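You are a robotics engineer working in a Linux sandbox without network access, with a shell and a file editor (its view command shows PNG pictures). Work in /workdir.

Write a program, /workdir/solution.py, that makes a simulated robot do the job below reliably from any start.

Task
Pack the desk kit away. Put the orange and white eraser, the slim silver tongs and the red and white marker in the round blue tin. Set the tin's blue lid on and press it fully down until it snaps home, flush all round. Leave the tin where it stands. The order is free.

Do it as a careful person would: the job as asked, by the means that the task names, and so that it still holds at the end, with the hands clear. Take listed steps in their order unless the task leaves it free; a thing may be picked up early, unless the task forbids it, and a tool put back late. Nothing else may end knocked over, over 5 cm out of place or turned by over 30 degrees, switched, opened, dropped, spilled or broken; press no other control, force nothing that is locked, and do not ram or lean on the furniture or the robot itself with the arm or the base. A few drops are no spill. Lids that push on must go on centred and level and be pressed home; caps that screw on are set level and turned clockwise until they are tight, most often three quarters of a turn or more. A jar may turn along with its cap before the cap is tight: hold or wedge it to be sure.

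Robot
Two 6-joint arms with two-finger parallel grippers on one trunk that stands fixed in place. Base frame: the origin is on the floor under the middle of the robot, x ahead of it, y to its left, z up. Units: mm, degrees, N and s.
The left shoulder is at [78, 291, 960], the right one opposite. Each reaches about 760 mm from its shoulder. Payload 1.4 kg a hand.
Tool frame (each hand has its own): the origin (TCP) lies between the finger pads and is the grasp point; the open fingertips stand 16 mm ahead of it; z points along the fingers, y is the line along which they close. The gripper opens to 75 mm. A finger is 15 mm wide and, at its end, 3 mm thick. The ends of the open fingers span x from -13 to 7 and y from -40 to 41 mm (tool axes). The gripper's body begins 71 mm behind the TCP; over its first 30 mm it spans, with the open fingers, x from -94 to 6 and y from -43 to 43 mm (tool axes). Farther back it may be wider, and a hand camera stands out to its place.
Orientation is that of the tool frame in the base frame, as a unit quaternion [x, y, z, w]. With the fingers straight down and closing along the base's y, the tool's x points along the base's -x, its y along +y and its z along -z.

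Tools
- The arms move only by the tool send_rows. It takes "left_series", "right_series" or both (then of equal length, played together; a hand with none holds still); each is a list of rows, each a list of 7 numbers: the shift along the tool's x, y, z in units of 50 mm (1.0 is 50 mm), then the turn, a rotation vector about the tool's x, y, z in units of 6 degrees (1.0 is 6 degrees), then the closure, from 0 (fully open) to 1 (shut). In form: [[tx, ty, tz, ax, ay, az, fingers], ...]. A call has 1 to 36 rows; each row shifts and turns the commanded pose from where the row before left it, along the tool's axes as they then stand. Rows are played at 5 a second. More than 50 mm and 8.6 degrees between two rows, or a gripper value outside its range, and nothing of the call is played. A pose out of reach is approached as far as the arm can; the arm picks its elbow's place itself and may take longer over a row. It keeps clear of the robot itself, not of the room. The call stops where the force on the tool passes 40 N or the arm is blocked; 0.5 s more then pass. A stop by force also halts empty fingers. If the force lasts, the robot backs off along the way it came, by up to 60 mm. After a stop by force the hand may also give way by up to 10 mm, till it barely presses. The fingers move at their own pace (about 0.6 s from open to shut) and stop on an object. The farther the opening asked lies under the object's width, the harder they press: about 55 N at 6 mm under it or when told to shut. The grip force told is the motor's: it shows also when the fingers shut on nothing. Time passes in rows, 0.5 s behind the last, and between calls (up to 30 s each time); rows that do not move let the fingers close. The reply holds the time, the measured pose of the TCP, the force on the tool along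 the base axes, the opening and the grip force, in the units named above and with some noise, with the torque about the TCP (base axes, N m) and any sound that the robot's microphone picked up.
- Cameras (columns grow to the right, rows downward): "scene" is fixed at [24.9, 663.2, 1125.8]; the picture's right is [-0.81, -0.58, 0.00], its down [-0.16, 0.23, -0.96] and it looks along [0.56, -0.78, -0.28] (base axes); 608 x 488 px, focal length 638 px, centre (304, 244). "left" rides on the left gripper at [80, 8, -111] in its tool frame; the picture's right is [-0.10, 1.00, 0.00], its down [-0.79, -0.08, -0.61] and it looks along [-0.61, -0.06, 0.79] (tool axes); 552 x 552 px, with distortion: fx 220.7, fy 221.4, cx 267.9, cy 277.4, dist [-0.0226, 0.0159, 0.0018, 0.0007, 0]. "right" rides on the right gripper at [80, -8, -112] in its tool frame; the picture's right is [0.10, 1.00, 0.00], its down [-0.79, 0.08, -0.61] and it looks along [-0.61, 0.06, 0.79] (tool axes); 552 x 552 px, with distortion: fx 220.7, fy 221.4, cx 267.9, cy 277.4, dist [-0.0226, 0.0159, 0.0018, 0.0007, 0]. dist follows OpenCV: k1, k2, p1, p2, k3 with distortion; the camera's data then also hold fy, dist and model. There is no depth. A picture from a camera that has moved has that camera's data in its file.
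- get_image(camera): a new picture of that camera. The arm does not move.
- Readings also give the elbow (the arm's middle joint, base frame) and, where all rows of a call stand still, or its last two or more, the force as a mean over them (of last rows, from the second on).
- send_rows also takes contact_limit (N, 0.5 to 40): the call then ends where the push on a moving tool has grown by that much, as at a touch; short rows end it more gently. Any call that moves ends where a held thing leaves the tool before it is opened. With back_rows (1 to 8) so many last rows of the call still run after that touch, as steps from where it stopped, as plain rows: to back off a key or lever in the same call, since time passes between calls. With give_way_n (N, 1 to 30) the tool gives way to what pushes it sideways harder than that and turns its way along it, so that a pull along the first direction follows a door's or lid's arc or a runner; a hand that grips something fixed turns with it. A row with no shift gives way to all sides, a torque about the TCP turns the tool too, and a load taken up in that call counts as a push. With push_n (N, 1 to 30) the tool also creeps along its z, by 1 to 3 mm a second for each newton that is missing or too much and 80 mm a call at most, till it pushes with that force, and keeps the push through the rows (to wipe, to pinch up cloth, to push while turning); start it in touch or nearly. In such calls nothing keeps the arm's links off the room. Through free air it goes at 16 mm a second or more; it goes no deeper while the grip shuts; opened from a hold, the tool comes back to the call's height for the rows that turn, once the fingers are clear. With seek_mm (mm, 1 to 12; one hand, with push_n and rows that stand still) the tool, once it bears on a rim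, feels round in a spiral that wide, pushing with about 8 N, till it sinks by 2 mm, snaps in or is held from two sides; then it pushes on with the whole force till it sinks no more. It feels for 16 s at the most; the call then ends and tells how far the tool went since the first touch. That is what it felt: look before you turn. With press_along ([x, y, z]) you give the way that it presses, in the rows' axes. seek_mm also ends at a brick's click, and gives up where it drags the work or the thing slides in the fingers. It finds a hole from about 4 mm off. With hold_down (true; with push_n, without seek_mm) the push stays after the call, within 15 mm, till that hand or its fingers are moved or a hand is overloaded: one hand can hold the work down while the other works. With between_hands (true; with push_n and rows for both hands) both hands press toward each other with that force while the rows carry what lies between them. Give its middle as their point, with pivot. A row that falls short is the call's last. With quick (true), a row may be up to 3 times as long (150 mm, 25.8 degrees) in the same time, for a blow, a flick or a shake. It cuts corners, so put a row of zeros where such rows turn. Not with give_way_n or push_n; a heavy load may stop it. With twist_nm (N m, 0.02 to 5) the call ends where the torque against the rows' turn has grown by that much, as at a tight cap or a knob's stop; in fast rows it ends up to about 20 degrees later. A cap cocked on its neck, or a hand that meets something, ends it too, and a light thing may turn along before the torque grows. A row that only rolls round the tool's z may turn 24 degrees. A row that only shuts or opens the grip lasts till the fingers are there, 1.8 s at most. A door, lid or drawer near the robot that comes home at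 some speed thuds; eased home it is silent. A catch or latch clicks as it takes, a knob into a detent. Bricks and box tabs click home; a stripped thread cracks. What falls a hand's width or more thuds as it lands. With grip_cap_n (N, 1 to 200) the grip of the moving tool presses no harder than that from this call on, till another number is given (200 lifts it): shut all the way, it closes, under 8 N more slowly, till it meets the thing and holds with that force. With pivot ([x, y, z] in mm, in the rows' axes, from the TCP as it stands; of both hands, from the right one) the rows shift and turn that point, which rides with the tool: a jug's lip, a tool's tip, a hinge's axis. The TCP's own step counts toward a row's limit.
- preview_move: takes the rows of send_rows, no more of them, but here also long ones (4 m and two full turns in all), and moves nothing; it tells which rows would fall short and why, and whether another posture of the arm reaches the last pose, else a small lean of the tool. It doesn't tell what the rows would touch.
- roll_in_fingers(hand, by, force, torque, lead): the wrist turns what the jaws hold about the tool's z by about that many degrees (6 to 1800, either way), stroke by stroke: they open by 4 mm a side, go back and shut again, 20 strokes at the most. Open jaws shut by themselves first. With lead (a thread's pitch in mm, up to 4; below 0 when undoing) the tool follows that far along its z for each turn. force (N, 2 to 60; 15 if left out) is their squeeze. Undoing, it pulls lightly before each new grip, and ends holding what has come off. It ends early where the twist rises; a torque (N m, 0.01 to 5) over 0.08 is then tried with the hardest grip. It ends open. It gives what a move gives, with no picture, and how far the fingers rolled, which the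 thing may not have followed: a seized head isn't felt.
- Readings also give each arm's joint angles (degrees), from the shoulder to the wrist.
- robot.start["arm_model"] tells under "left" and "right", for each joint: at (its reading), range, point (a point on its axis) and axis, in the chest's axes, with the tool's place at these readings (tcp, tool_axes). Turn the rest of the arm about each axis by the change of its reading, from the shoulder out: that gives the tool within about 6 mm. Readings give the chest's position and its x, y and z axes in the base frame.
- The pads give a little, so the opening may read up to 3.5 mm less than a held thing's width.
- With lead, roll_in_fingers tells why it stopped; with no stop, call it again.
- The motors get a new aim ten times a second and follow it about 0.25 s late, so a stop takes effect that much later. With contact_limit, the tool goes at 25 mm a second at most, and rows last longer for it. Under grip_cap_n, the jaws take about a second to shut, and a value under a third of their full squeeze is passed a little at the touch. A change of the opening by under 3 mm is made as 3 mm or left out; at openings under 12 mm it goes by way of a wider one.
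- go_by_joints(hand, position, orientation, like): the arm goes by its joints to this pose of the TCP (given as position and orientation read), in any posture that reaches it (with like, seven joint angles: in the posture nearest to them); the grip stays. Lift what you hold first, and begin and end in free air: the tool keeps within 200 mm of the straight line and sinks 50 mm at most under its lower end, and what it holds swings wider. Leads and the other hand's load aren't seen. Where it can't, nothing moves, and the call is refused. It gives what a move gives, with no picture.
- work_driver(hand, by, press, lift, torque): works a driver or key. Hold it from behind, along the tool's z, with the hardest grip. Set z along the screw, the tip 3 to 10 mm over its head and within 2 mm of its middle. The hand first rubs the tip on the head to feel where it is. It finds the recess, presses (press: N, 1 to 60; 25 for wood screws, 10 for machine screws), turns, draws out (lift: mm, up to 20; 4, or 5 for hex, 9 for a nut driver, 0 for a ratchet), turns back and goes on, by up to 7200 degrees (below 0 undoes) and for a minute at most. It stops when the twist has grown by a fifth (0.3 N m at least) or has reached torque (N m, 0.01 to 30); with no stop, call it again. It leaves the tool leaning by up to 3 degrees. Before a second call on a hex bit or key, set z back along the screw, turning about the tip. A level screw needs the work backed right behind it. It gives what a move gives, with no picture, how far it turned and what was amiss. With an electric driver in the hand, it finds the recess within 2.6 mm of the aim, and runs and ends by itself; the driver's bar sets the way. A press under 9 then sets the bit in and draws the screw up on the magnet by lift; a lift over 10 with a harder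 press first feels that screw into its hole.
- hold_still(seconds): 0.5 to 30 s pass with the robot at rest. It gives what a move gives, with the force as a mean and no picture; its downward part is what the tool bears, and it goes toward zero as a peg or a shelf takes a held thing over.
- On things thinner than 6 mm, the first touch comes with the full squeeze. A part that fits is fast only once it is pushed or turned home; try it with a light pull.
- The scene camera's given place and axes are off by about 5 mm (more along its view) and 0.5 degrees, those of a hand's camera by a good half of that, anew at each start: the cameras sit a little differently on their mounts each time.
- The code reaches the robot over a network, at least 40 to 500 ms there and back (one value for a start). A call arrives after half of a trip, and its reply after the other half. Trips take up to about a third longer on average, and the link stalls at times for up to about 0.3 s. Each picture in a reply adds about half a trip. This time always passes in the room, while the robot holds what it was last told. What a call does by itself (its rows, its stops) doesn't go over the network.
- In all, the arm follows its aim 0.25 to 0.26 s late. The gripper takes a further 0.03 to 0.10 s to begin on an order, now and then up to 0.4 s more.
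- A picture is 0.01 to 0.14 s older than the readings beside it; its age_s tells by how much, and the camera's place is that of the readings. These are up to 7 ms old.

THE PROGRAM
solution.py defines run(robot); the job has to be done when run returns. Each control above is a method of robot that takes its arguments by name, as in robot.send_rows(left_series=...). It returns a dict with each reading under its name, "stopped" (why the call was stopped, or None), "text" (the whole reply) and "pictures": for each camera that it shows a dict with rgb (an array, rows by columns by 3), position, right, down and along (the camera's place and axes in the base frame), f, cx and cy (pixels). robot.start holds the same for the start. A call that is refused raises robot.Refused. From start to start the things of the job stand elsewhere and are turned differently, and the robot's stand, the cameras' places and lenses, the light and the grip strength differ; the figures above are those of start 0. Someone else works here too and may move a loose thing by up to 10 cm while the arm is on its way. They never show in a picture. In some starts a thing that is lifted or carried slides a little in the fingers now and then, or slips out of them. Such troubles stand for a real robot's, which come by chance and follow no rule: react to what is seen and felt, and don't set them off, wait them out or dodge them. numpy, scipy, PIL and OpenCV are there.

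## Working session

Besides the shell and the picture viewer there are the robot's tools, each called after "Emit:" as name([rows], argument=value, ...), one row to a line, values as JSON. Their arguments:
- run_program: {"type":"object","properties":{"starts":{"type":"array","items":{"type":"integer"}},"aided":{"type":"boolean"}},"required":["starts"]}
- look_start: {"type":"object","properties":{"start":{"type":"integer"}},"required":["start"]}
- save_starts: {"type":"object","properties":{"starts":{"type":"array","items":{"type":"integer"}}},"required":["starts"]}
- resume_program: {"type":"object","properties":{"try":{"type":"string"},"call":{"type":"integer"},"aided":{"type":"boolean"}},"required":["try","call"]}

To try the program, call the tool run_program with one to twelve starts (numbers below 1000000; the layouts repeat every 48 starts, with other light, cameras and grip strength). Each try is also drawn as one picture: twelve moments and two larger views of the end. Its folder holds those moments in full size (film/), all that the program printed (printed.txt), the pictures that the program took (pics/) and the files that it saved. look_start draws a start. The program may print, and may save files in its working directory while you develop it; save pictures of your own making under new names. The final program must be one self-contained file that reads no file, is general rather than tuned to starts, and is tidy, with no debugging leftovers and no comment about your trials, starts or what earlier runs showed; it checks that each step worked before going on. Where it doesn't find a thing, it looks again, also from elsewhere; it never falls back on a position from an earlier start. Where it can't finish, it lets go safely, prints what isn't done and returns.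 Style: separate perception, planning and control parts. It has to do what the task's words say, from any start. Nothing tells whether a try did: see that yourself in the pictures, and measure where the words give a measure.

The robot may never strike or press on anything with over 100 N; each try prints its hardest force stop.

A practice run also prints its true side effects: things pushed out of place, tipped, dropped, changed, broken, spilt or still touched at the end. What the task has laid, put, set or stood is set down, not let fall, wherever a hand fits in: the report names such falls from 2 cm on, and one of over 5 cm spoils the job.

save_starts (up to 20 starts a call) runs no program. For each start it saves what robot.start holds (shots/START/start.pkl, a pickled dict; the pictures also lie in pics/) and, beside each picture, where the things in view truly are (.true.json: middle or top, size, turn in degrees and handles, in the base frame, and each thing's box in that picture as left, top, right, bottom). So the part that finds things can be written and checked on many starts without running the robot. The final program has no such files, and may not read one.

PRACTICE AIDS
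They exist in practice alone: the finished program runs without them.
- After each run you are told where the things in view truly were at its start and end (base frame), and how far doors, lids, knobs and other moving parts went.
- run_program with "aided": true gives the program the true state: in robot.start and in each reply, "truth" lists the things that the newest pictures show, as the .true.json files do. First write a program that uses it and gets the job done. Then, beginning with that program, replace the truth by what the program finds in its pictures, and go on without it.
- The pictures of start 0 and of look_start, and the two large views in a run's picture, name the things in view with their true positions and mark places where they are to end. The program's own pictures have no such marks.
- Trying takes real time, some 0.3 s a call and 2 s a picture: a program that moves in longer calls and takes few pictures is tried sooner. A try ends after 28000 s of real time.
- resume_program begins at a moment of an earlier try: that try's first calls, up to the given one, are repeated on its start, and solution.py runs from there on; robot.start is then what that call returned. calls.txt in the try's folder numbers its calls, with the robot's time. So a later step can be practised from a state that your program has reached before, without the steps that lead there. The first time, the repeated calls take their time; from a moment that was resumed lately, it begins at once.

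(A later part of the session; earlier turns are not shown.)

```bash
cd /workdir; cat dev/p0.txt dev/p1.txt
```

```text
194
0 eraser l c0.8 g0.3 p0.5 X0 lean43 s2 r-1 k4 m12 | at [ -8. -36. -24.] ax [-0.97, 0.2, -0.13] fall14 gap2 bend42 9s
0 eraser r c0.7 g0.3 p0.3 X0 lean28 s2 r-3 k-8 m10 | at [-26. -36. -28.] ax [0.98, 0.2, -0.05] fall10 gap2 bend45 8s
0 marker l c1.2 g0.3 p0.8 X0 lean42 s14 r0 k2 m12 | at [ -1. -37. -26.] ax [0.98, -0.1, 0.2] fall9 gap2 bend39 5s
0 tongs l c0.8 g0.3 p0.5 X0 lean43 s9 r1 k1 m13 | at [ -6. -37. -31.] ax [-0.98, 0.13, -0.15] fall9 gap2 bend41 5s
1 eraser l c1.0 g0.6 p0.4 X1 lean39 s-1 r3 k2 m12 | at [-10. -37. -29.] ax [-0.99, -0.16, -0.03] fall9 gap6 bend39 8s
1 eraser r c0.6 g0.3 p0.2 X0 lean40 s-3 r-3 k-1 m11 | at [ 19. -37. -29.] ax [-0.99, -0.15, 0.06] fall9 gap2 bend71 9s
1 marker l c1.4 g0.5 p0.8 X0 lean40 s5 r-10 k-3 m14 | at [ -2. -37. -25.] ax [0.97, -0.14, 0.2] fall10 gap2 bend45 5s
1 tongs l c0.8 g0.2 p0.5 X0 lean43 s3 r-0 k1 m12 | at [  4. -36. -29.] ax [-0.98, 0.14, -0.12] fall11 gap2 bend40 5s
2 eraser l c0.5 g0.2 p0.2 X0 lean34 s1 r4 k1 m13 | at [ -2. -37. -27.] ax [-0.98, 0.17, -0.07] fall11 gap2 bend45 8s
2 eraser r c0.4 g0.2 p0.1 X0 lean30 s-3 r4 k4 m11 | at [  0. -37. -29.] ax [-0.99, -0.14, 0.04] fall9 gap2 bend44 7s
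2 marker l c0.8 g0.3 p0.4 X0 lean41 s-9 r-5 k-1 m12 | at [  0. -37. -25.] ax [0.99, 0.02, -0.13] fall9 gap2 bend41 5s
2 tongs l c0.4 g0.1 p0.3 X0 lean32 s5 r1 k0 m13 | at [  4. -37. -32.] ax [-0.99, 0.09, -0.11] fall8 gap2 bend42 5s
3 eraser l c1.4 g0.4 p0.9 X0 lean43 s1 r3 k1 m9 | at [-21. -35. -23.] ax [-0.91, 0.39, -0.16] fall15 gap2 bend37 7s
3 eraser r c0.6 g0.4 p0.2 X0 lean42 s-7 r-2 k1 m11 | at [ 20. -37. -29.] ax [0.99, 0.16, -0.05] fall9 gap2 bend57 9s
3 marker l c1.9 g0.3 p1.5 X0 lean42 s1 r1 k-2 m11 | at [ -2. -37. -23.] ax [0.96, -0.12, 0.25] fall12 gap1 bend35 5s
3 tongs l c1.2 g0.7 p0.4 X0 lean44 s-18 r1 k-3 m8 | at [-23. -17. -24.] ax [0.99, -0.14, 0.04] fall10 gap2 bend37 5s
4 eraser l c0.5 g0.2 p0.3 X0 lean39 s3 r-1 k-0 m12 | at [ 10. -36. -28.] ax [0.98, -0.18, 0.07] fall10 gap2 bend47 8s
4 eraser r c0.4 g0.2 p0.2 X0 lean35 s-5 r2 k0 m13 | at [ 16. -37. -29.] ax [0.99, 0.16, -0.05] fall9 gap3 bend50 7s
4 marker l c1.0 g0.5 p0.5 X0 lean42 s14 r-5 k-9 m12 | at [ -0. -36. -28.] ax [-0.98, 0.1, -0.14] fall7 gap2 bend58 5s
4 tongs l c0.4 g0.1 p0.3 X0 lean33 s3 r-0 k-1 m13 | at [  4. -37. -31.] ax [-0.99, 0.14, -0.09] fall9 gap2 bend44 5s
5 eraser l c0.4 g0.3 p0.1 X0 lean16 s1 r6 k-1 m10 | at [  9. -37. -31.] ax [0.99, 0.11, -0.02] fall7 gap3 bend83 9s
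5 eraser r c8.3 g1.3 p7.0 X1 lean46 s2 r10 k-1 m12 | at [-23. -34.  -3.] ax [0.17, -0.96, 0.22] fall35 gap8 bend24 6s
5 marker l c0.3 g0.1 p0.2 X0 lean6 s-17 r3 k-2 m10 | at [  1. -38. -28.] ax [1.0, -0.0, -0.09] fall7 gap2 bend78 5s
5 tongs l c0.1 g0.0 p0.1 X0 lean3 s-0 r0 k-0 m12 | at [-10. -37. -33.] ax [1.0, 0.07, -0.06] fall8 gap2 bend79 5s
6 eraser l c0.5 g0.3 p0.2 X0 lean33 s-3 r-4 k-1 m12 | at [-17. -37. -28.] ax [-0.98, -0.16, 0.07] fall10 gap2 bend49 8s
6 eraser r c0.4 g0.2 p0.1 X0 lean9 s-0 r-5 k1 m10 | at [ -4. -37. -29.] ax [0.99, -0.16, 0.02] fall9 gap3 bend65 7s
6 marker l c0.8 g0.2 p0.3 X0 lean38 s-5 r2 k2 m11 | at [  0. -38. -26.] ax [-0.99, 0.0, 0.12] fall9 gap2 bend44 5s
6 tongs l c0.6 g0.4 p0.1 X0 lean36 s-8 r-2 k-6 m11 | at [  1. -37. -33.] ax [-1.0, -0.07, 0.06] fall8 gap3 bend52 4s
7 eraser l c2.0 g0.7 p1.2 X1 lean43 s2 r-4 k-2 m12 | at [ -9. -35. -22.] ax [-0.9, -0.43, -0.02] fall15 gap3 bend36 7s
7 eraser r c1.0 g0.6 p0.4 X1 lean36 s1 r-3 k2 m14 | at [-12. -35. -27.] ax [0.92, -0.39, -0.01] fall11 gap8 bend42 9s
7 marker l c1.4 g0.3 p1.0 X0 lean42 s8 r-4 k-1 m12 | at [ -2. -37. -24.] ax [-0.97, 0.11, -0.23] fall11 gap2 bend38 5s
7 tongs l c1.1 g0.3 p0.8 X0 lean43 s4 r-1 k1 m11 | at [ -7. -36. -30.] ax [0.97, -0.14, 0.19] fall11 gap2 bend38 4s
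8 eraser l c1.0 g0.8 p0.2 X1 lean43 s-3 r5 k-4 m12 | at [ -3. -37. -30.] ax [0.99, 0.15, 0.05] fall8 gap4 bend41 6s
8 eraser r c0.6 g0.4 p0.2 X0 lean43 s-9 r-1 k-1 m12 | at [ 27. -37. -29.] ax [0.99, 0.14, -0.07] fall9 gap2 bend75 9s
8 marker l c1.1 g0.3 p0.8 X0 lean42 s9 r4 k2 m12 | at [ -1. -37. -25.] ax [-0.97, 0.12, -0.19] fall10 gap3 bend40 5s
8 tongs l c0.7 g0.2 p0.5 X0 lean42 s5 r-0 k-2 m14 | at [  4. -37. -30.] ax [0.98, -0.11, 0.14] fall11 gap2 bend42 5s
9 eraser l c1.0 g0.7 p0.3 X1 lean43 s-1 r3 k1 m11 | at [ -6. -36. -29.] ax [0.98, 0.18, 0.06] fall9 gap5 bend41 8s
9 eraser r c0.6 g0.5 p0.1 X1 lean28 s1 r-1 k-3 m13 | at [ -6. -37. -30.] ax [-0.99, 0.12, -0.02] fall8 gap6 bend44 9s
9 marker l c1.1 g0.4 p0.6 X0 lean43 s22 r-3 k-4 m13 | at [ -0. -37. -27.] ax [-0.98, 0.08, -0.18] fall8 gap3 bend40 5s
9 tongs l c2.6 g2.2 p0.4 X0 lean39 s27 r-4 k-22 m8 | at [-17. -37. -34.] ax [0.98, -0.12, 0.14] fall7 gap3 bend42 5s
10 eraser l c0.5 g0.2 p0.3 X0 lean38 s2 r-1 k3 m12 | at [  1. -37. -28.] ax [0.98, -0.2, 0.07] fall10 gap2 bend45 8s
10 eraser r c0.6 g0.2 p0.4 X0 lean39 s3 r-2 k-2 m12 | at [ 12. -35. -28.] ax [-0.99, 0.16, -0.07] fall10 gap2 bend40 8s
10 marker l c0.7 g0.3 p0.4 X0 lean41 s17 r5 k0 m12 | at [  1. -37. -28.] ax [-0.99, 0.07, -0.15] fall7 gap2 bend50 4s
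10 tongs l c0.5 g0.2 p0.3 X0 lean36 s4 r-0 k1 m11 | at [  4. -36. -31.] ax [-0.99, 0.14, -0.09] fall9 gap2 bend43 5s
11 eraser l c0.4 g0.3 p0.2 X0 lean37 s-1 r4 k1 m13 | at [ -6. -37. -28.] ax [-0.99, -0.12, 0.06] fall10 gap2 bend44 7s
11 eraser r c1.1 g0.6 p0.4 X1 lean38 s-0 r2 k-2 m11 | at [-12. -34. -26.] ax [-0.94, 0.33, -0.04] fall12 gap10 bend40 6s
11 marker l c0.5 g0.3 p0.2 X0 lean40 s-13 r4 k-1 m11 | at [  1. -38. -27.] ax [0.99, 0.01, -0.11] fall8 gap2 bend48 4s
11 tongs l c0.3 g0.2 p0.1 X0 lean36 s-6 r0 k2 m12 | at [  4. -37. -33.] ax [1.0, 0.08, -0.05] fall8 gap2 bend44 4s
12 eraser l c0.4 g0.2 p0.2 X0 lean33 s1 r3 k-1 m14 | at [  4. -36. -29.] ax [-0.98, 0.2, -0.04] fall9 gap2 bend46 8s
12 eraser r c0.4 g0.2 p0.2 X0 lean39 s1 r3 k0 m13 | at [  3. -37. -28.] ax [-0.99, -0.16, 0.05] fall10 gap2 bend44 8s
12 marker l c0.7 g0.2 p0.4 X0 lean29 s17 r-2 k0 m13 | at [ -0. -37. -28.] ax [-0.98, 0.1, -0.14] fall7 gap2 bend48 5s
12 tongs l c0.4 g0.2 p0.2 X0 lean30 s11 r0 k-2 m14 | at [  7. -37. -33.] ax [-0.99, 0.1, -0.09] fall8 gap2 bend43 5s
13 eraser l c0.6 g0.6 p0.0 X1 lean41 s-1 r-0 k-2 m11 | at [-27. -38. -33.] ax [-1.0, 0.0, -0.0] fall5 gap4 bend45 8s
13 eraser r c0.7 g0.4 p0.2 X0 lean43 s-4 r-4 k-2 m11 | at [  8. -37. -28.] ax [-0.98, -0.16, 0.07] fall10 gap2 bend48 7s
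13 marker l c0.7 g0.3 p0.4 X0 lean31 s19 r-5 k-0 m12 | at [  0. -38. -29.] ax [0.99, -0.05, 0.14] fall6 gap2 bend45 4s
13 tongs l c0.4 g0.1 p0.2 X0 lean29 s4 r0 k-1 m13 | at [  4. -37. -32.] ax [-0.99, 0.12, -0.09] fall8 gap2 bend44 5s
14 eraser l c0.6 g0.3 p0.3 X0 lean41 s2 r4 k-1 m11 | at [ -7. -37. -26.] ax [-0.98, 0.19, -0.07] fall12 gap2 bend43 7s
14 eraser r c0.4 g0.2 p0.1 X0 lean33 s-4 r3 k-0 m11 | at [ 17. -37. -30.] ax [-0.99, -0.13, 0.04] fall8 gap3 bend59 7s
14 marker l c0.9 g0.3 p0.6 X0 lean40 s18 r2 k0 m11 | at [ -0. -37. -27.] ax [-0.98, 0.06, -0.2] fall8 gap3 bend45 4s
14 tongs l c0.5 g0.2 p0.3 X0 lean43 s7 r0 k-1 m12 | at [  4. -37. -31.] ax [-0.99, 0.1, -0.12] fall9 gap3 bend44 5s
15 eraser l c0.8 g0.6 p0.1 X1 lean37 s-3 r2 k2 m11 | at [-14. -37. -31.] ax [-0.99, -0.14, -0.05] fall7 gap4 bend43 8s
15 eraser r c0.4 g0.2 p0.2 X0 lean36 s-4 r-2 k-2 m13 | at [ 20. -37. -29.] ax [-0.98, -0.17, 0.06] fall9 gap2 bend57 9s
15 marker l c0.9 g0.2 p0.6 X0 lean37 s12 r-0 k-3 m14 | at [ -0. -37. -26.] ax [0.98, -0.07, 0.2] fall8 gap2 bend41 5s
15 tongs l c0.5 g0.4 p0.1 X0 lean35 s-18 r-1 k3 m10 | at [-20. -19. -27.] ax [1.0, 0.0, -0.0] fall8 gap2 bend44 5s
16 eraser l c0.7 g0.6 p0.1 X1 lean36 s-2 r2 k-0 m13 | at [-17. -37. -31.] ax [-1.0, -0.07, -0.04] fall7 gap5 bend43 7s
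16 eraser r c0.8 g0.6 p0.1 X1 lean32 s-2 r-3 k-1 m11 | at [  4. -36. -29.] ax [0.99, -0.13, 0.03] fall9 gap6 bend41 8s
16 marker l c0.7 g0.3 p0.4 X0 lean42 s18 r2 k0 m11 | at [  1. -37. -28.] ax [-0.99, 0.05, -0.16] fall7 gap2 bend44 5s
16 tongs l c0.6 g0.3 p0.2 X0 lean42 s1 r2 k-2 m11 | at [  6. -36. -32.] ax [0.99, -0.12, 0.09] fall9 gap2 bend46 5s
17 eraser l c0.9 g0.4 p0.4 X0 lean43 s3 r-0 k-9 m12 | at [ -6. -36. -25.] ax [-0.97, 0.2, -0.1] fall13 gap2 bend42 8s
17 eraser r c0.5 g0.2 p0.3 X0 lean36 s4 r2 k0 m13 | at [  3. -37. -28.] ax [-0.99, 0.14, -0.09] fall10 gap2 bend43 8s
17 marker l c0.9 g0.3 p0.6 X0 lean43 s10 r2 k-1 m11 | at [ -1. -37. -26.] ax [-0.98, 0.1, -0.19] fall9 gap3 bend40 5s
17 tongs l c0.8 g0.4 p0.4 X0 lean40 s16 r-0 k-2 m13 | at [ -6. -36. -31.] ax [-0.98, 0.11, -0.14] fall9 gap3 bend41 5s
18 eraser l c1.0 g0.7 p0.2 X1 lean41 s-2 r4 k4 m10 | at [ -5. -36. -30.] ax [-0.99, -0.14, -0.06] fall8 gap4 bend40 8s
18 eraser r c0.6 g0.5 p0.1 X1 lean25 s-0 r-2 k-2 m11 | at [ -9. -37. -31.] ax [0.99, -0.13, 0.01] fall7 gap8 bend43 7s
18 marker l c1.1 g0.3 p0.7 X0 lean44 s12 r1 k2 m14 | at [ -1. -37. -26.] ax [-0.98, 0.12, -0.19] fall9 gap2 bend40 4s
18 tongs l c0.7 g0.4 p0.1 X0 lean41 s-15 r1 k-2 m10 | at [-22. -17. -25.] ax [1.0, -0.0, 0.02] fall8 gap3 bend44 4s
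19 eraser l c1.0 g0.3 p0.6 X0 lean43 s4 r-2 k-0 m10 | at [-19. -35. -25.] ax [-0.94, 0.33, -0.12] fall13 gap2 bend39 6s
19 eraser r c0.5 g0.2 p0.2 X0 lean30 s4 r4 k1 m11 | at [  5. -37. -29.] ax [-0.99, 0.11, -0.07] fall9 gap2 bend43 7s
19 marker l c1.3 g0.3 p0.9 X0 lean43 s19 r-3 k1 m13 | at [ -1. -37. -26.] ax [-0.97, 0.07, -0.22] fall9 gap3 bend39 5s
19 tongs l c0.6 g0.4 p0.2 X0 lean41 s-17 r1 k-3 m13 | at [-21. -19. -26.] ax [1.0, -0.03, 0.06] fall9 gap2 bend40 4s
20 eraser l c1.6 g0.7 p0.8 X1 lean42 s-2 r3 k1 m12 | at [  4. -36. -26.] ax [-0.93, -0.35, -0.08] fall12 gap5 bend36 6s
20 eraser r c2.5 g0.7 p2.0 X1 lean39 s2 r-2 k-5 m12 | at [-10. -34. -20.] ax [0.8, -0.6, 0.06] fall18 gap3 bend31 6s
20 marker l c3.1 g2.1 p0.9 X0 lean43 s-2 r20 k14 m11 | at [ -0. -34. -26.] ax [-0.99, 0.11, -0.1] fall9 gap1 bend39 4s
20 tongs l c0.5 g0.4 p0.1 X0 lean38 s-17 r-1 k0 m13 | at [-21. -19. -27.] ax [1.0, -0.0, 0.03] fall8 gap3 bend44 4s
21 eraser l c1.0 g0.6 p0.3 X0 lean43 s3 r4 k6 m9 | at [ -6. -37. -26.] ax [0.98, -0.16, 0.09] fall12 gap2 bend41 6s
21 eraser r c0.5 g0.1 p0.3 X0 lean33 s2 r1 k0 m14 | at [ -1. -36. -28.] ax [-0.98, 0.18, -0.07] fall10 gap2 bend42 6s
21 marker l c0.9 g0.7 p0.2 X0 lean41 s-36 r-6 k-3 m11 | at [ -1. -38. -29.] ax [1.0, -0.0, -0.09] fall6 gap2 bend44 4s
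21 tongs l c0.6 g0.3 p0.3 X0 lean43 s9 r-0 k-1 m11 | at [ -6. -37. -32.] ax [-0.98, 0.13, -0.13] fall8 gap2 bend44 4s
22 eraser l c0.5 g0.2 p0.2 X0 lean37 s4 r2 k-4 m14 | at [ -4. -36. -27.] ax [-0.98, 0.16, -0.08] fall11 gap2 bend44 8s
22 eraser r c0.4 g0.2 p0.2 X0 lean28 s3 r3 k1 m11 | at [-12. -37. -29.] ax [-0.98, -0.17, 0.05] fall9 gap2 bend46 9s
22 marker l c1.2 g0.7 p0.5 X0 lean39 s-8 r-4 k-14 m13 | at [  1. -37. -25.] ax [0.99, 0.08, -0.1] fall10 gap2 bend41 5s
22 tongs l c0.4 g0.3 p0.1 X0 lean35 s-13 r1 k1 m12 | at [-20. -20. -25.] ax [-1.0, -0.02, 0.03] fall10 gap2 bend44 5s
23 eraser l c0.7 g0.3 p0.4 X0 lean42 s1 r-2 k-0 m11 | at [ -3. -36. -26.] ax [0.97, -0.23, 0.08] fall12 gap2 bend44 8s
23 eraser r c0.4 g0.2 p0.2 X0 lean34 s-5 r3 k1 m12 | at [ -2. -36. -28.] ax [0.98, 0.2, -0.01] fall10 gap2 bend42 8s
23 marker l c0.8 g0.3 p0.5 X0 lean42 s15 r-3 k2 m14 | at [ -0. -37. -27.] ax [0.98, -0.09, 0.18] fall8 gap2 bend44 5s
23 tongs l c0.6 g0.2 p0.3 X0 lean42 s4 r1 k1 m12 | at [  4. -37. -31.] ax [-0.99, 0.11, -0.11] fall9 gap2 bend42 5s
194
24 eraser l c0.4 g0.2 p0.2 X0 lean34 s4 r3 k-0 m12 | at [  6. -36. -28.] ax [-0.99, 0.15, -0.06] fall10 gap2 bend44 9s
24 eraser r c0.4 g0.2 p0.2 X0 lean27 s2 r4 k-1 m11 | at [ -1. -37. -29.] ax [0.99, -0.15, 0.06] fall9 gap2 bend42 8s
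24 marker l c0.7 g0.3 p0.4 X0 lean31 s21 r3 k-1 m12 | at [ -1. -38. -28.] ax [-0.99, 0.04, -0.17] fall7 gap3 bend45 5s
24 tongs l c0.3 g0.2 p0.2 X0 lean37 s2 r0 k1 m14 | at [ -9. -36. -31.] ax [0.99, 0.1, -0.05] fall9 gap2 bend44 5s
25 eraser l c0.4 g0.2 p0.1 X0 lean29 s-7 r1 k1 m11 | at [-25. -36. -28.] ax [-0.99, -0.12, 0.03] fall10 gap2 bend45 9s
25 eraser r c0.4 g0.1 p0.3 X0 lean25 s2 r2 k1 m12 | at [ -2. -37. -28.] ax [-0.99, 0.13, -0.09] fall10 gap2 bend43 9s
25 marker l c0.6 g0.3 p0.3 X0 lean40 s-5 r5 k-1 m14 | at [ -3. -38. -26.] ax [0.99, -0.01, -0.12] fall9 gap2 bend41 5s
25 tongs l c0.3 g0.2 p0.1 X0 lean35 s-6 r-0 k-3 m12 | at [ -9. -37. -32.] ax [-0.99, -0.09, 0.05] fall8 gap2 bend43 5s
26 eraser l c1.3 g0.9 p0.4 X1 lean40 s-1 r8 k-2 m14 | at [  2. -36. -29.] ax [0.98, 0.17, 0.05] fall9 gap4 bend39 8s
26 eraser r c0.7 g0.5 p0.2 X0 lean41 s-3 r-6 k1 m10 | at [ -0. -37. -29.] ax [0.99, 0.15, -0.07] fall9 gap2 bend80 9s
26 marker l c1.2 g0.3 p0.8 X0 lean42 s12 r-5 k-2 m12 | at [ -2. -37. -25.] ax [-0.97, 0.08, -0.22] fall10 gap2 bend41 5s
26 tongs l c0.8 g0.5 p0.2 X0 lean40 s-19 r-2 k-2 m10 | at [-21. -19. -25.] ax [-1.0, 0.01, 0.03] fall9 gap2 bend41 5s
27 eraser l c0.6 g0.3 p0.3 X0 lean42 s6 r0 k1 m11 | at [ -5. -37. -26.] ax [-0.98, 0.19, -0.08] fall12 gap2 bend43 6s
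27 eraser r c0.3 g0.1 p0.2 X0 lean20 s-2 r2 k-1 m13 | at [-14. -37. -29.] ax [0.99, 0.16, -0.03] fall9 gap2 bend45 9s
27 marker l c0.9 g0.3 p0.6 X0 lean38 s13 r-4 k-1 m14 | at [ -1. -37. -26.] ax [0.98, -0.09, 0.19] fall9 gap2 bend41 5s
27 tongs l c0.6 g0.2 p0.4 X0 lean39 s2 r-0 k-2 m12 | at [  3. -37. -30.] ax [-0.98, 0.15, -0.12] fall11 gap2 bend43 5s
28 eraser l c0.5 g0.2 p0.3 X0 lean37 s1 r-1 k-2 m13 | at [  3. -36. -27.] ax [0.98, -0.19, 0.09] fall11 gap2 bend45 8s
28 eraser r c0.5 g0.3 p0.2 X0 lean42 s0 r4 k1 m13 | at [ -5. -36. -27.] ax [0.98, 0.17, -0.04] fall11 gap2 bend41 8s
28 marker l c0.8 g0.5 p0.3 X0 lean40 s-25 r7 k-0 m11 | at [ -2. -38. -28.] ax [0.99, 0.01, -0.1] fall7 gap2 bend40 5s
28 tongs l c0.4 g0.3 p0.1 X0 lean31 s-16 r1 k2 m13 | at [-21. -18. -26.] ax [1.0, 0.0, 0.01] fall7 gap2 bend45 5s
29 eraser l c0.8 g0.3 p0.5 X0 lean41 s3 r2 k0 m14 | at [-18. -36. -26.] ax [-0.96, 0.27, -0.11] fall12 gap1 bend42 8s
29 eraser r c0.6 g0.2 p0.4 X0 lean38 s1 r2 k2 m13 | at [  0. -36. -26.] ax [-0.98, 0.16, -0.11] fall12 gap2 bend40 8s
29 marker l c1.1 g0.3 p0.8 X0 lean41 s10 r2 k-2 m12 | at [ -1. -37. -25.] ax [-0.97, 0.11, -0.21] fall10 gap3 bend41 5s
29 tongs l c1.4 g0.9 p0.4 X0 lean44 s8 r2 k14 m12 | at [ -7. -37. -32.] ax [-0.98, 0.13, -0.13] fall9 gap2 bend39 5s
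30 eraser l c0.5 g0.3 p0.1 X0 lean32 s-5 r3 k-6 m11 | at [ -0. -37. -29.] ax [0.99, 0.15, -0.04] fall9 gap2 bend46 9s
30 eraser r c0.9 g0.3 p0.6 X0 lean39 s3 r-3 k2 m13 | at [ 12. -34. -27.] ax [0.99, -0.08, 0.13] fall11 gap2 bend36 6s
30 marker l c0.6 g0.3 p0.2 X0 lean34 s-4 r5 k4 m9 | at [ -0. -37. -27.] ax [0.99, -0.0, -0.11] fall8 gap3 bend43 4s
30 tongs l c0.2 g0.1 p0.1 X0 lean28 s-1 r0 k0 m13 | at [ -8. -37. -32.] ax [0.99, 0.09, -0.05] fall8 gap3 bend44 5s
31 eraser l c0.7 g0.3 p0.4 X0 lean43 s4 r-1 k1 m12 | at [ -7. -36. -25.] ax [-0.97, 0.2, -0.11] fall13 gap2 bend43 7s
31 eraser r c0.5 g0.3 p0.2 X0 lean37 s4 r4 k-2 m11 | at [  2. -37. -28.] ax [-0.99, 0.14, -0.08] fall10 gap3 bend42 7s
31 marker l c1.8 g1.6 p0.1 X0 lean41 s-34 r-18 k-1 m9 | at [ -2. -38. -30.] ax [1.0, -0.01, -0.07] fall5 gap2 bend45 4s
31 tongs l c0.9 g0.5 p0.4 X0 lean42 s12 r-2 k-7 m14 | at [ -6. -36. -32.] ax [0.98, -0.11, 0.14] fall9 gap2 bend41 4s
32 eraser l c0.6 g0.3 p0.2 X0 lean42 s4 r3 k3 m11 | at [  7. -37. -28.] ax [0.98, -0.18, 0.06] fall10 gap2 bend43 8s
32 eraser r c0.8 g0.3 p0.4 X0 lean40 s3 r2 k-0 m10 | at [ 13. -34. -26.] ax [-0.99, 0.08, -0.12] fall11 gap2 bend38 8s
32 marker l c1.0 g0.4 p0.3 X0 lean43 s-18 r-7 k1 m13 | at [ -4. -38. -26.] ax [0.99, 0.0, -0.12] fall9 gap3 bend42 5s
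32 tongs l c0.5 g0.3 p0.2 X0 lean41 s4 r1 k-3 m13 | at [  4. -36. -32.] ax [-0.99, 0.1, -0.1] fall9 gap2 bend44 6s
33 eraser l c1.0 g0.6 p0.4 X1 lean42 s0 r-2 k-1 m12 | at [-11. -36. -28.] ax [0.97, 0.22, 0.06] fall10 gap5 bend40 8s
33 eraser r c0.6 g0.6 p0.1 X1 lean32 s2 r-2 k-0 m12 | at [ -1. -37. -30.] ax [-1.0, 0.08, -0.01] fall7 gap5 bend44 9s
33 marker l c1.0 g0.4 p0.6 X0 lean41 s21 r-5 k1 m14 | at [ -1. -37. -27.] ax [-0.98, 0.09, -0.18] fall8 gap3 bend38 5s
33 tongs l c0.7 g0.2 p0.4 X0 lean43 s6 r-0 k-0 m12 | at [  4. -37. -30.] ax [-0.98, 0.13, -0.12] fall10 gap2 bend40 5s
34 eraser l c1.5 g0.9 p0.6 X1 lean45 s1 r4 k-5 m12 | at [ -2. -35. -26.] ax [-0.96, -0.27, -0.05] fall11 gap8 bend35 7s
34 eraser r c0.5 g0.2 p0.2 X0 lean35 s-5 r-2 k-1 m11 | at [-12. -36. -28.] ax [-0.98, -0.17, 0.07] fall10 gap3 bend44 8s
34 marker l c1.3 g1.0 p0.3 X0 lean44 s-34 r-6 k0 m9 | at [ -2. -38. -29.] ax [1.0, 0.0, -0.09] fall6 gap2 bend41 5s
34 tongs l c0.8 g0.3 p0.5 X0 lean43 s6 r1 k1 m12 | at [ -7. -37. -31.] ax [0.98, -0.16, 0.14] fall10 gap2 bend41 5s
35 eraser l c4.3 g1.0 p3.2 X1 lean46 s0 r5 k-2 m14 | at [ -9. -34. -13.] ax [-0.75, -0.64, 0.16] fall25 gap2 bend29 5s
35 eraser r c2.0 g0.4 p1.6 X0 lean43 s7 r3 k1 m14 | at [-16. -24. -19.] ax [-0.97, -0.01, -0.24] fall16 gap2 bend31 6s
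35 marker l c2.9 g1.1 p1.7 X0 lean43 s-7 r-16 k-5 m11 | at [ -2. -38. -22.] ax [-0.96, 0.02, -0.26] fall13 gap1 bend35 3s
35 tongs l c1.7 g0.3 p1.5 X0 lean43 s10 r-0 k0 m14 | at [-18. -19. -20.] ax [-0.96, 0.09, -0.28] fall15 gap2 bend36 4s
36 eraser l c0.5 g0.3 p0.2 X0 lean34 s-7 r2 k1 m11 | at [-26. -35. -27.] ax [0.99, 0.09, -0.06] fall11 gap3 bend48 8s
36 eraser r c1.0 g0.7 p0.2 X1 lean36 s-1 r-4 k1 m11 | at [  5. -35. -28.] ax [0.98, -0.19, 0.01] fall10 gap8 bend42 8s
36 marker l c3.0 g2.6 p0.3 X0 lean37 s16 r20 k22 m12 | at [  1. -37. -30.] ax [-0.99, 0.04, -0.1] fall4 gap3 bend40 5s
36 tongs l c0.4 g0.2 p0.2 X0 lean35 s5 r1 k1 m13 | at [  5. -37. -32.] ax [0.99, -0.13, 0.08] fall8 gap2 bend44 5s
37 eraser l c0.8 g0.6 p0.1 X1 lean41 s-0 r1 k-0 m12 | at [-15. -36. -30.] ax [1.0, 0.09, 0.03] fall8 gap6 bend43 9s
37 eraser r c0.5 g0.3 p0.2 X0 lean42 s-4 r-3 k0 m11 | at [ 12. -37. -28.] ax [0.98, 0.16, -0.06] fall10 gap2 bend70 9s
37 marker l c0.8 g0.3 p0.5 X0 lean40 s13 r1 k-2 m12 | at [ -0. -37. -28.] ax [-0.98, 0.08, -0.16] fall7 gap1 bend41 5s
37 tongs l c0.5 g0.2 p0.3 X0 lean39 s5 r-1 k-1 m14 | at [  5. -37. -31.] ax [0.99, -0.12, 0.11] fall9 gap2 bend43 5s
38 eraser l c1.0 g0.3 p0.7 X0 lean43 s4 r-2 k1 m13 | at [-18. -36. -25.] ax [-0.94, 0.29, -0.16] fall13 gap2 bend41 8s
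38 eraser r c0.4 g0.2 p0.2 X0 lean36 s-3 r3 k1 m14 | at [  1. -36. -28.] ax [0.98, 0.17, -0.03] fall10 gap2 bend42 8s
38 marker l c1.6 g0.8 p0.8 X0 lean42 s-19 r-12 k-3 m12 | at [ -2. -37. -25.] ax [-0.99, -0.05, 0.12] fall10 gap2 bend39 4s
38 tongs l c1.1 g0.3 p0.7 X0 lean43 s10 r-2 k-1 m13 | at [ -7. -37. -31.] ax [0.98, -0.12, 0.18] fall10 gap2 bend38 4s
39 eraser l c0.9 g0.3 p0.6 X0 lean43 s2 r1 k1 m11 | at [ -8. -36. -23.] ax [-0.97, 0.21, -0.13] fall15 gap2 bend40 7s
39 eraser r c0.4 g0.2 p0.1 X0 lean28 s-4 r4 k-0 m11 | at [ 16. -37. -29.] ax [-0.99, -0.15, 0.03] fall9 gap3 bend57 9s
39 marker l c1.1 g0.3 p0.7 X0 lean42 s16 r-4 k1 m14 | at [ -1. -37. -26.] ax [-0.98, 0.09, -0.2] fall9 gap3 bend39 5s
39 tongs l c0.9 g0.3 p0.6 X0 lean43 s10 r1 k-2 m13 | at [ -7. -36. -30.] ax [-0.98, 0.14, -0.15] fall10 gap2 bend41 5s
40 eraser l c5.6 g2.2 p3.3 X0 lean44 s-7 r14 k13 m8 | at [-22. -27. -15.] ax [0.87, -0.38, 0.3] fall23 gap2 bend25 6s
40 eraser r c1.8 g0.8 p1.0 X0 lean42 s-1 r-8 k-9 m12 | at [-21. -35. -26.] ax [-0.92, -0.38, -0.06] fall12 gap2 bend33 7s
40 marker l c5.0 g1.2 p3.7 X0 lean43 s-6 r-16 k-4 m10 | at [ -3. -37. -18.] ax [-0.95, -0.06, -0.3] fall17 gap1 bend21 4s
40 tongs l c3.5 g0.5 p2.8 X0 lean44 s-20 r0 k-1 m13 | at [-24.  -5. -13.] ax [0.94, -0.3, 0.19] fall13 gap3 bend26 5s
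41 eraser l c2.0 g0.4 p1.4 X0 lean43 s2 r4 k5 m13 | at [-19. -35. -23.] ax [-0.94, 0.23, -0.24] fall15 gap2 bend33 7s
41 eraser r c1.9 g0.3 p1.4 X0 lean43 s4 r-2 k2 m12 | at [-24. -35. -24.] ax [0.9, 0.43, 0.09] fall14 gap1 bend33 6s
41 marker l c2.5 g0.4 p2.0 X0 lean42 s-13 r-6 k-3 m11 | at [ -1. -38. -20.] ax [0.97, 0.01, 0.24] fall15 gap1 bend37 4s
41 tongs l c2.0 g0.6 p1.4 X0 lean45 s-0 r2 k8 m13 | at [ -8. -35. -27.] ax [-0.96, 0.11, -0.26] fall13 gap2 bend35 4s
42 eraser l c0.9 g0.7 p0.2 X1 lean40 s-2 r3 k-0 m14 | at [ -6. -37. -31.] ax [-0.99, -0.15, -0.08] fall7 gap5 bend40 7s
42 eraser r c0.7 g0.3 p0.4 X0 lean43 s1 r2 k0 m14 | at [ -8. -35. -26.] ax [-0.97, -0.25, 0.03] fall12 gap2 bend40 6s
42 marker l c1.9 g1.3 p0.4 X0 lean42 s-6 r-16 k-10 m9 | at [  0. -38. -25.] ax [-0.99, 0.0, 0.14] fall10 gap2 bend42 5s
42 tongs l c0.5 g0.2 p0.3 X0 lean42 s2 r-1 k-1 m14 | at [  5. -36. -32.] ax [0.99, -0.13, 0.08] fall8 gap2 bend45 5s
43 eraser l c0.4 g0.1 p0.2 X0 lean27 s1 r2 k1 m12 | at [ -2. -37. -28.] ax [-0.99, 0.15, -0.07] fall10 gap2 bend44 8s
43 eraser r c0.4 g0.1 p0.2 X0 lean30 s-1 r-2 k2 m12 | at [-13. -37. -28.] ax [-0.98, -0.16, 0.07] fall10 gap2 bend47 7s
43 marker l c0.6 g0.2 p0.5 X0 lean26 s14 r-3 k-0 m11 | at [ -0. -37. -29.] ax [-0.99, 0.07, -0.15] fall6 gap2 bend42 4s
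43 tongs l c0.3 g0.1 p0.2 X0 lean27 s7 r0 k1 m12 | at [  8. -37. -33.] ax [-0.99, 0.12, -0.07] fall8 gap2 bend44 5s
44 eraser l c0.5 g0.3 p0.2 X0 lean41 s5 r2 k-1 m12 | at [ 11. -37. -28.] ax [-0.98, 0.16, -0.05] fall10 gap2 bend45 8s
44 eraser r c0.4 g0.2 p0.1 X0 lean29 s-1 r5 k-0 m12 | at [  3. -37. -30.] ax [-0.99, -0.12, 0.04] fall8 gap3 bend45 8s
44 marker l c0.9 g0.6 p0.3 X0 lean42 s-20 r2 k-2 m8 | at [ -2. -38. -26.] ax [-0.99, -0.01, 0.12] fall9 gap3 bend44 4s
44 tongs l c0.4 g0.2 p0.2 X0 lean36 s11 r0 k-0 m13 | at [  5. -37. -33.] ax [-0.99, 0.1, -0.1] fall8 gap2 bend44 4s
45 eraser l c0.9 g0.7 p0.2 X1 lean43 s-0 r3 k-4 m14 | at [ -8. -36. -29.] ax [0.98, 0.18, 0.06] fall8 gap7 bend40 6s
45 eraser r c0.6 g0.5 p0.1 X1 lean30 s0 r-1 k-0 m13 | at [ -6. -36. -30.] ax [-0.99, 0.15, 0.02] fall7 gap6 bend43 6s
45 marker l c1.1 g0.2 p0.9 X0 lean37 s9 r-2 k2 m11 | at [ -2. -37. -25.] ax [-0.97, 0.11, -0.21] fall10 gap2 bend40 4s
45 tongs l c0.7 g0.2 p0.4 X0 lean42 s4 r0 k-1 m13 | at [  4. -37. -30.] ax [0.98, -0.15, 0.12] fall11 gap2 bend41 4s
46 eraser l c0.4 g0.2 p0.2 X0 lean31 s1 r3 k1 m14 | at [ -5. -37. -27.] ax [-0.98, 0.17, -0.07] fall11 gap2 bend44 8s
46 eraser r c0.4 g0.2 p0.2 X0 lean31 s-2 r2 k-2 m11 | at [ -9. -37. -28.] ax [-0.99, -0.15, 0.06] fall10 gap2 bend42 9s
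46 marker l c0.6 g0.3 p0.3 X0 lean40 s-20 r-1 k0 m12 | at [  2. -37. -27.] ax [-0.99, -0.01, 0.11] fall8 gap3 bend43 5s
46 tongs l c0.4 g0.2 p0.2 X0 lean31 s8 r-0 k0 m14 | at [  4. -37. -32.] ax [0.99, -0.11, 0.09] fall9 gap2 bend43 5s
47 eraser l c1.2 g0.3 p0.8 X0 lean43 s3 r-4 k-3 m12 | at [-20. -35. -24.] ax [0.93, -0.33, 0.17] fall14 gap2 bend39 6s
47 eraser r c1.1 g0.3 p0.7 X0 lean44 s1 r3 k-3 m12 | at [-21. -35. -24.] ax [0.94, 0.35, 0.01] fall14 gap2 bend39 6s
47 marker l c5.0 g4.0 p0.8 X0 lean43 s-20 r-20 k-32 m12 | at [  5. -35. -24.] ax [-0.99, -0.07, 0.1] fall10 gap2 bend36 4s
47 tongs l c0.8 g0.5 p0.2 X0 lean43 s-17 r-2 k3 m12 | at [-22. -16. -24.] ax [-1.0, 0.08, -0.06] fall9 gap2 bend41 4s
```

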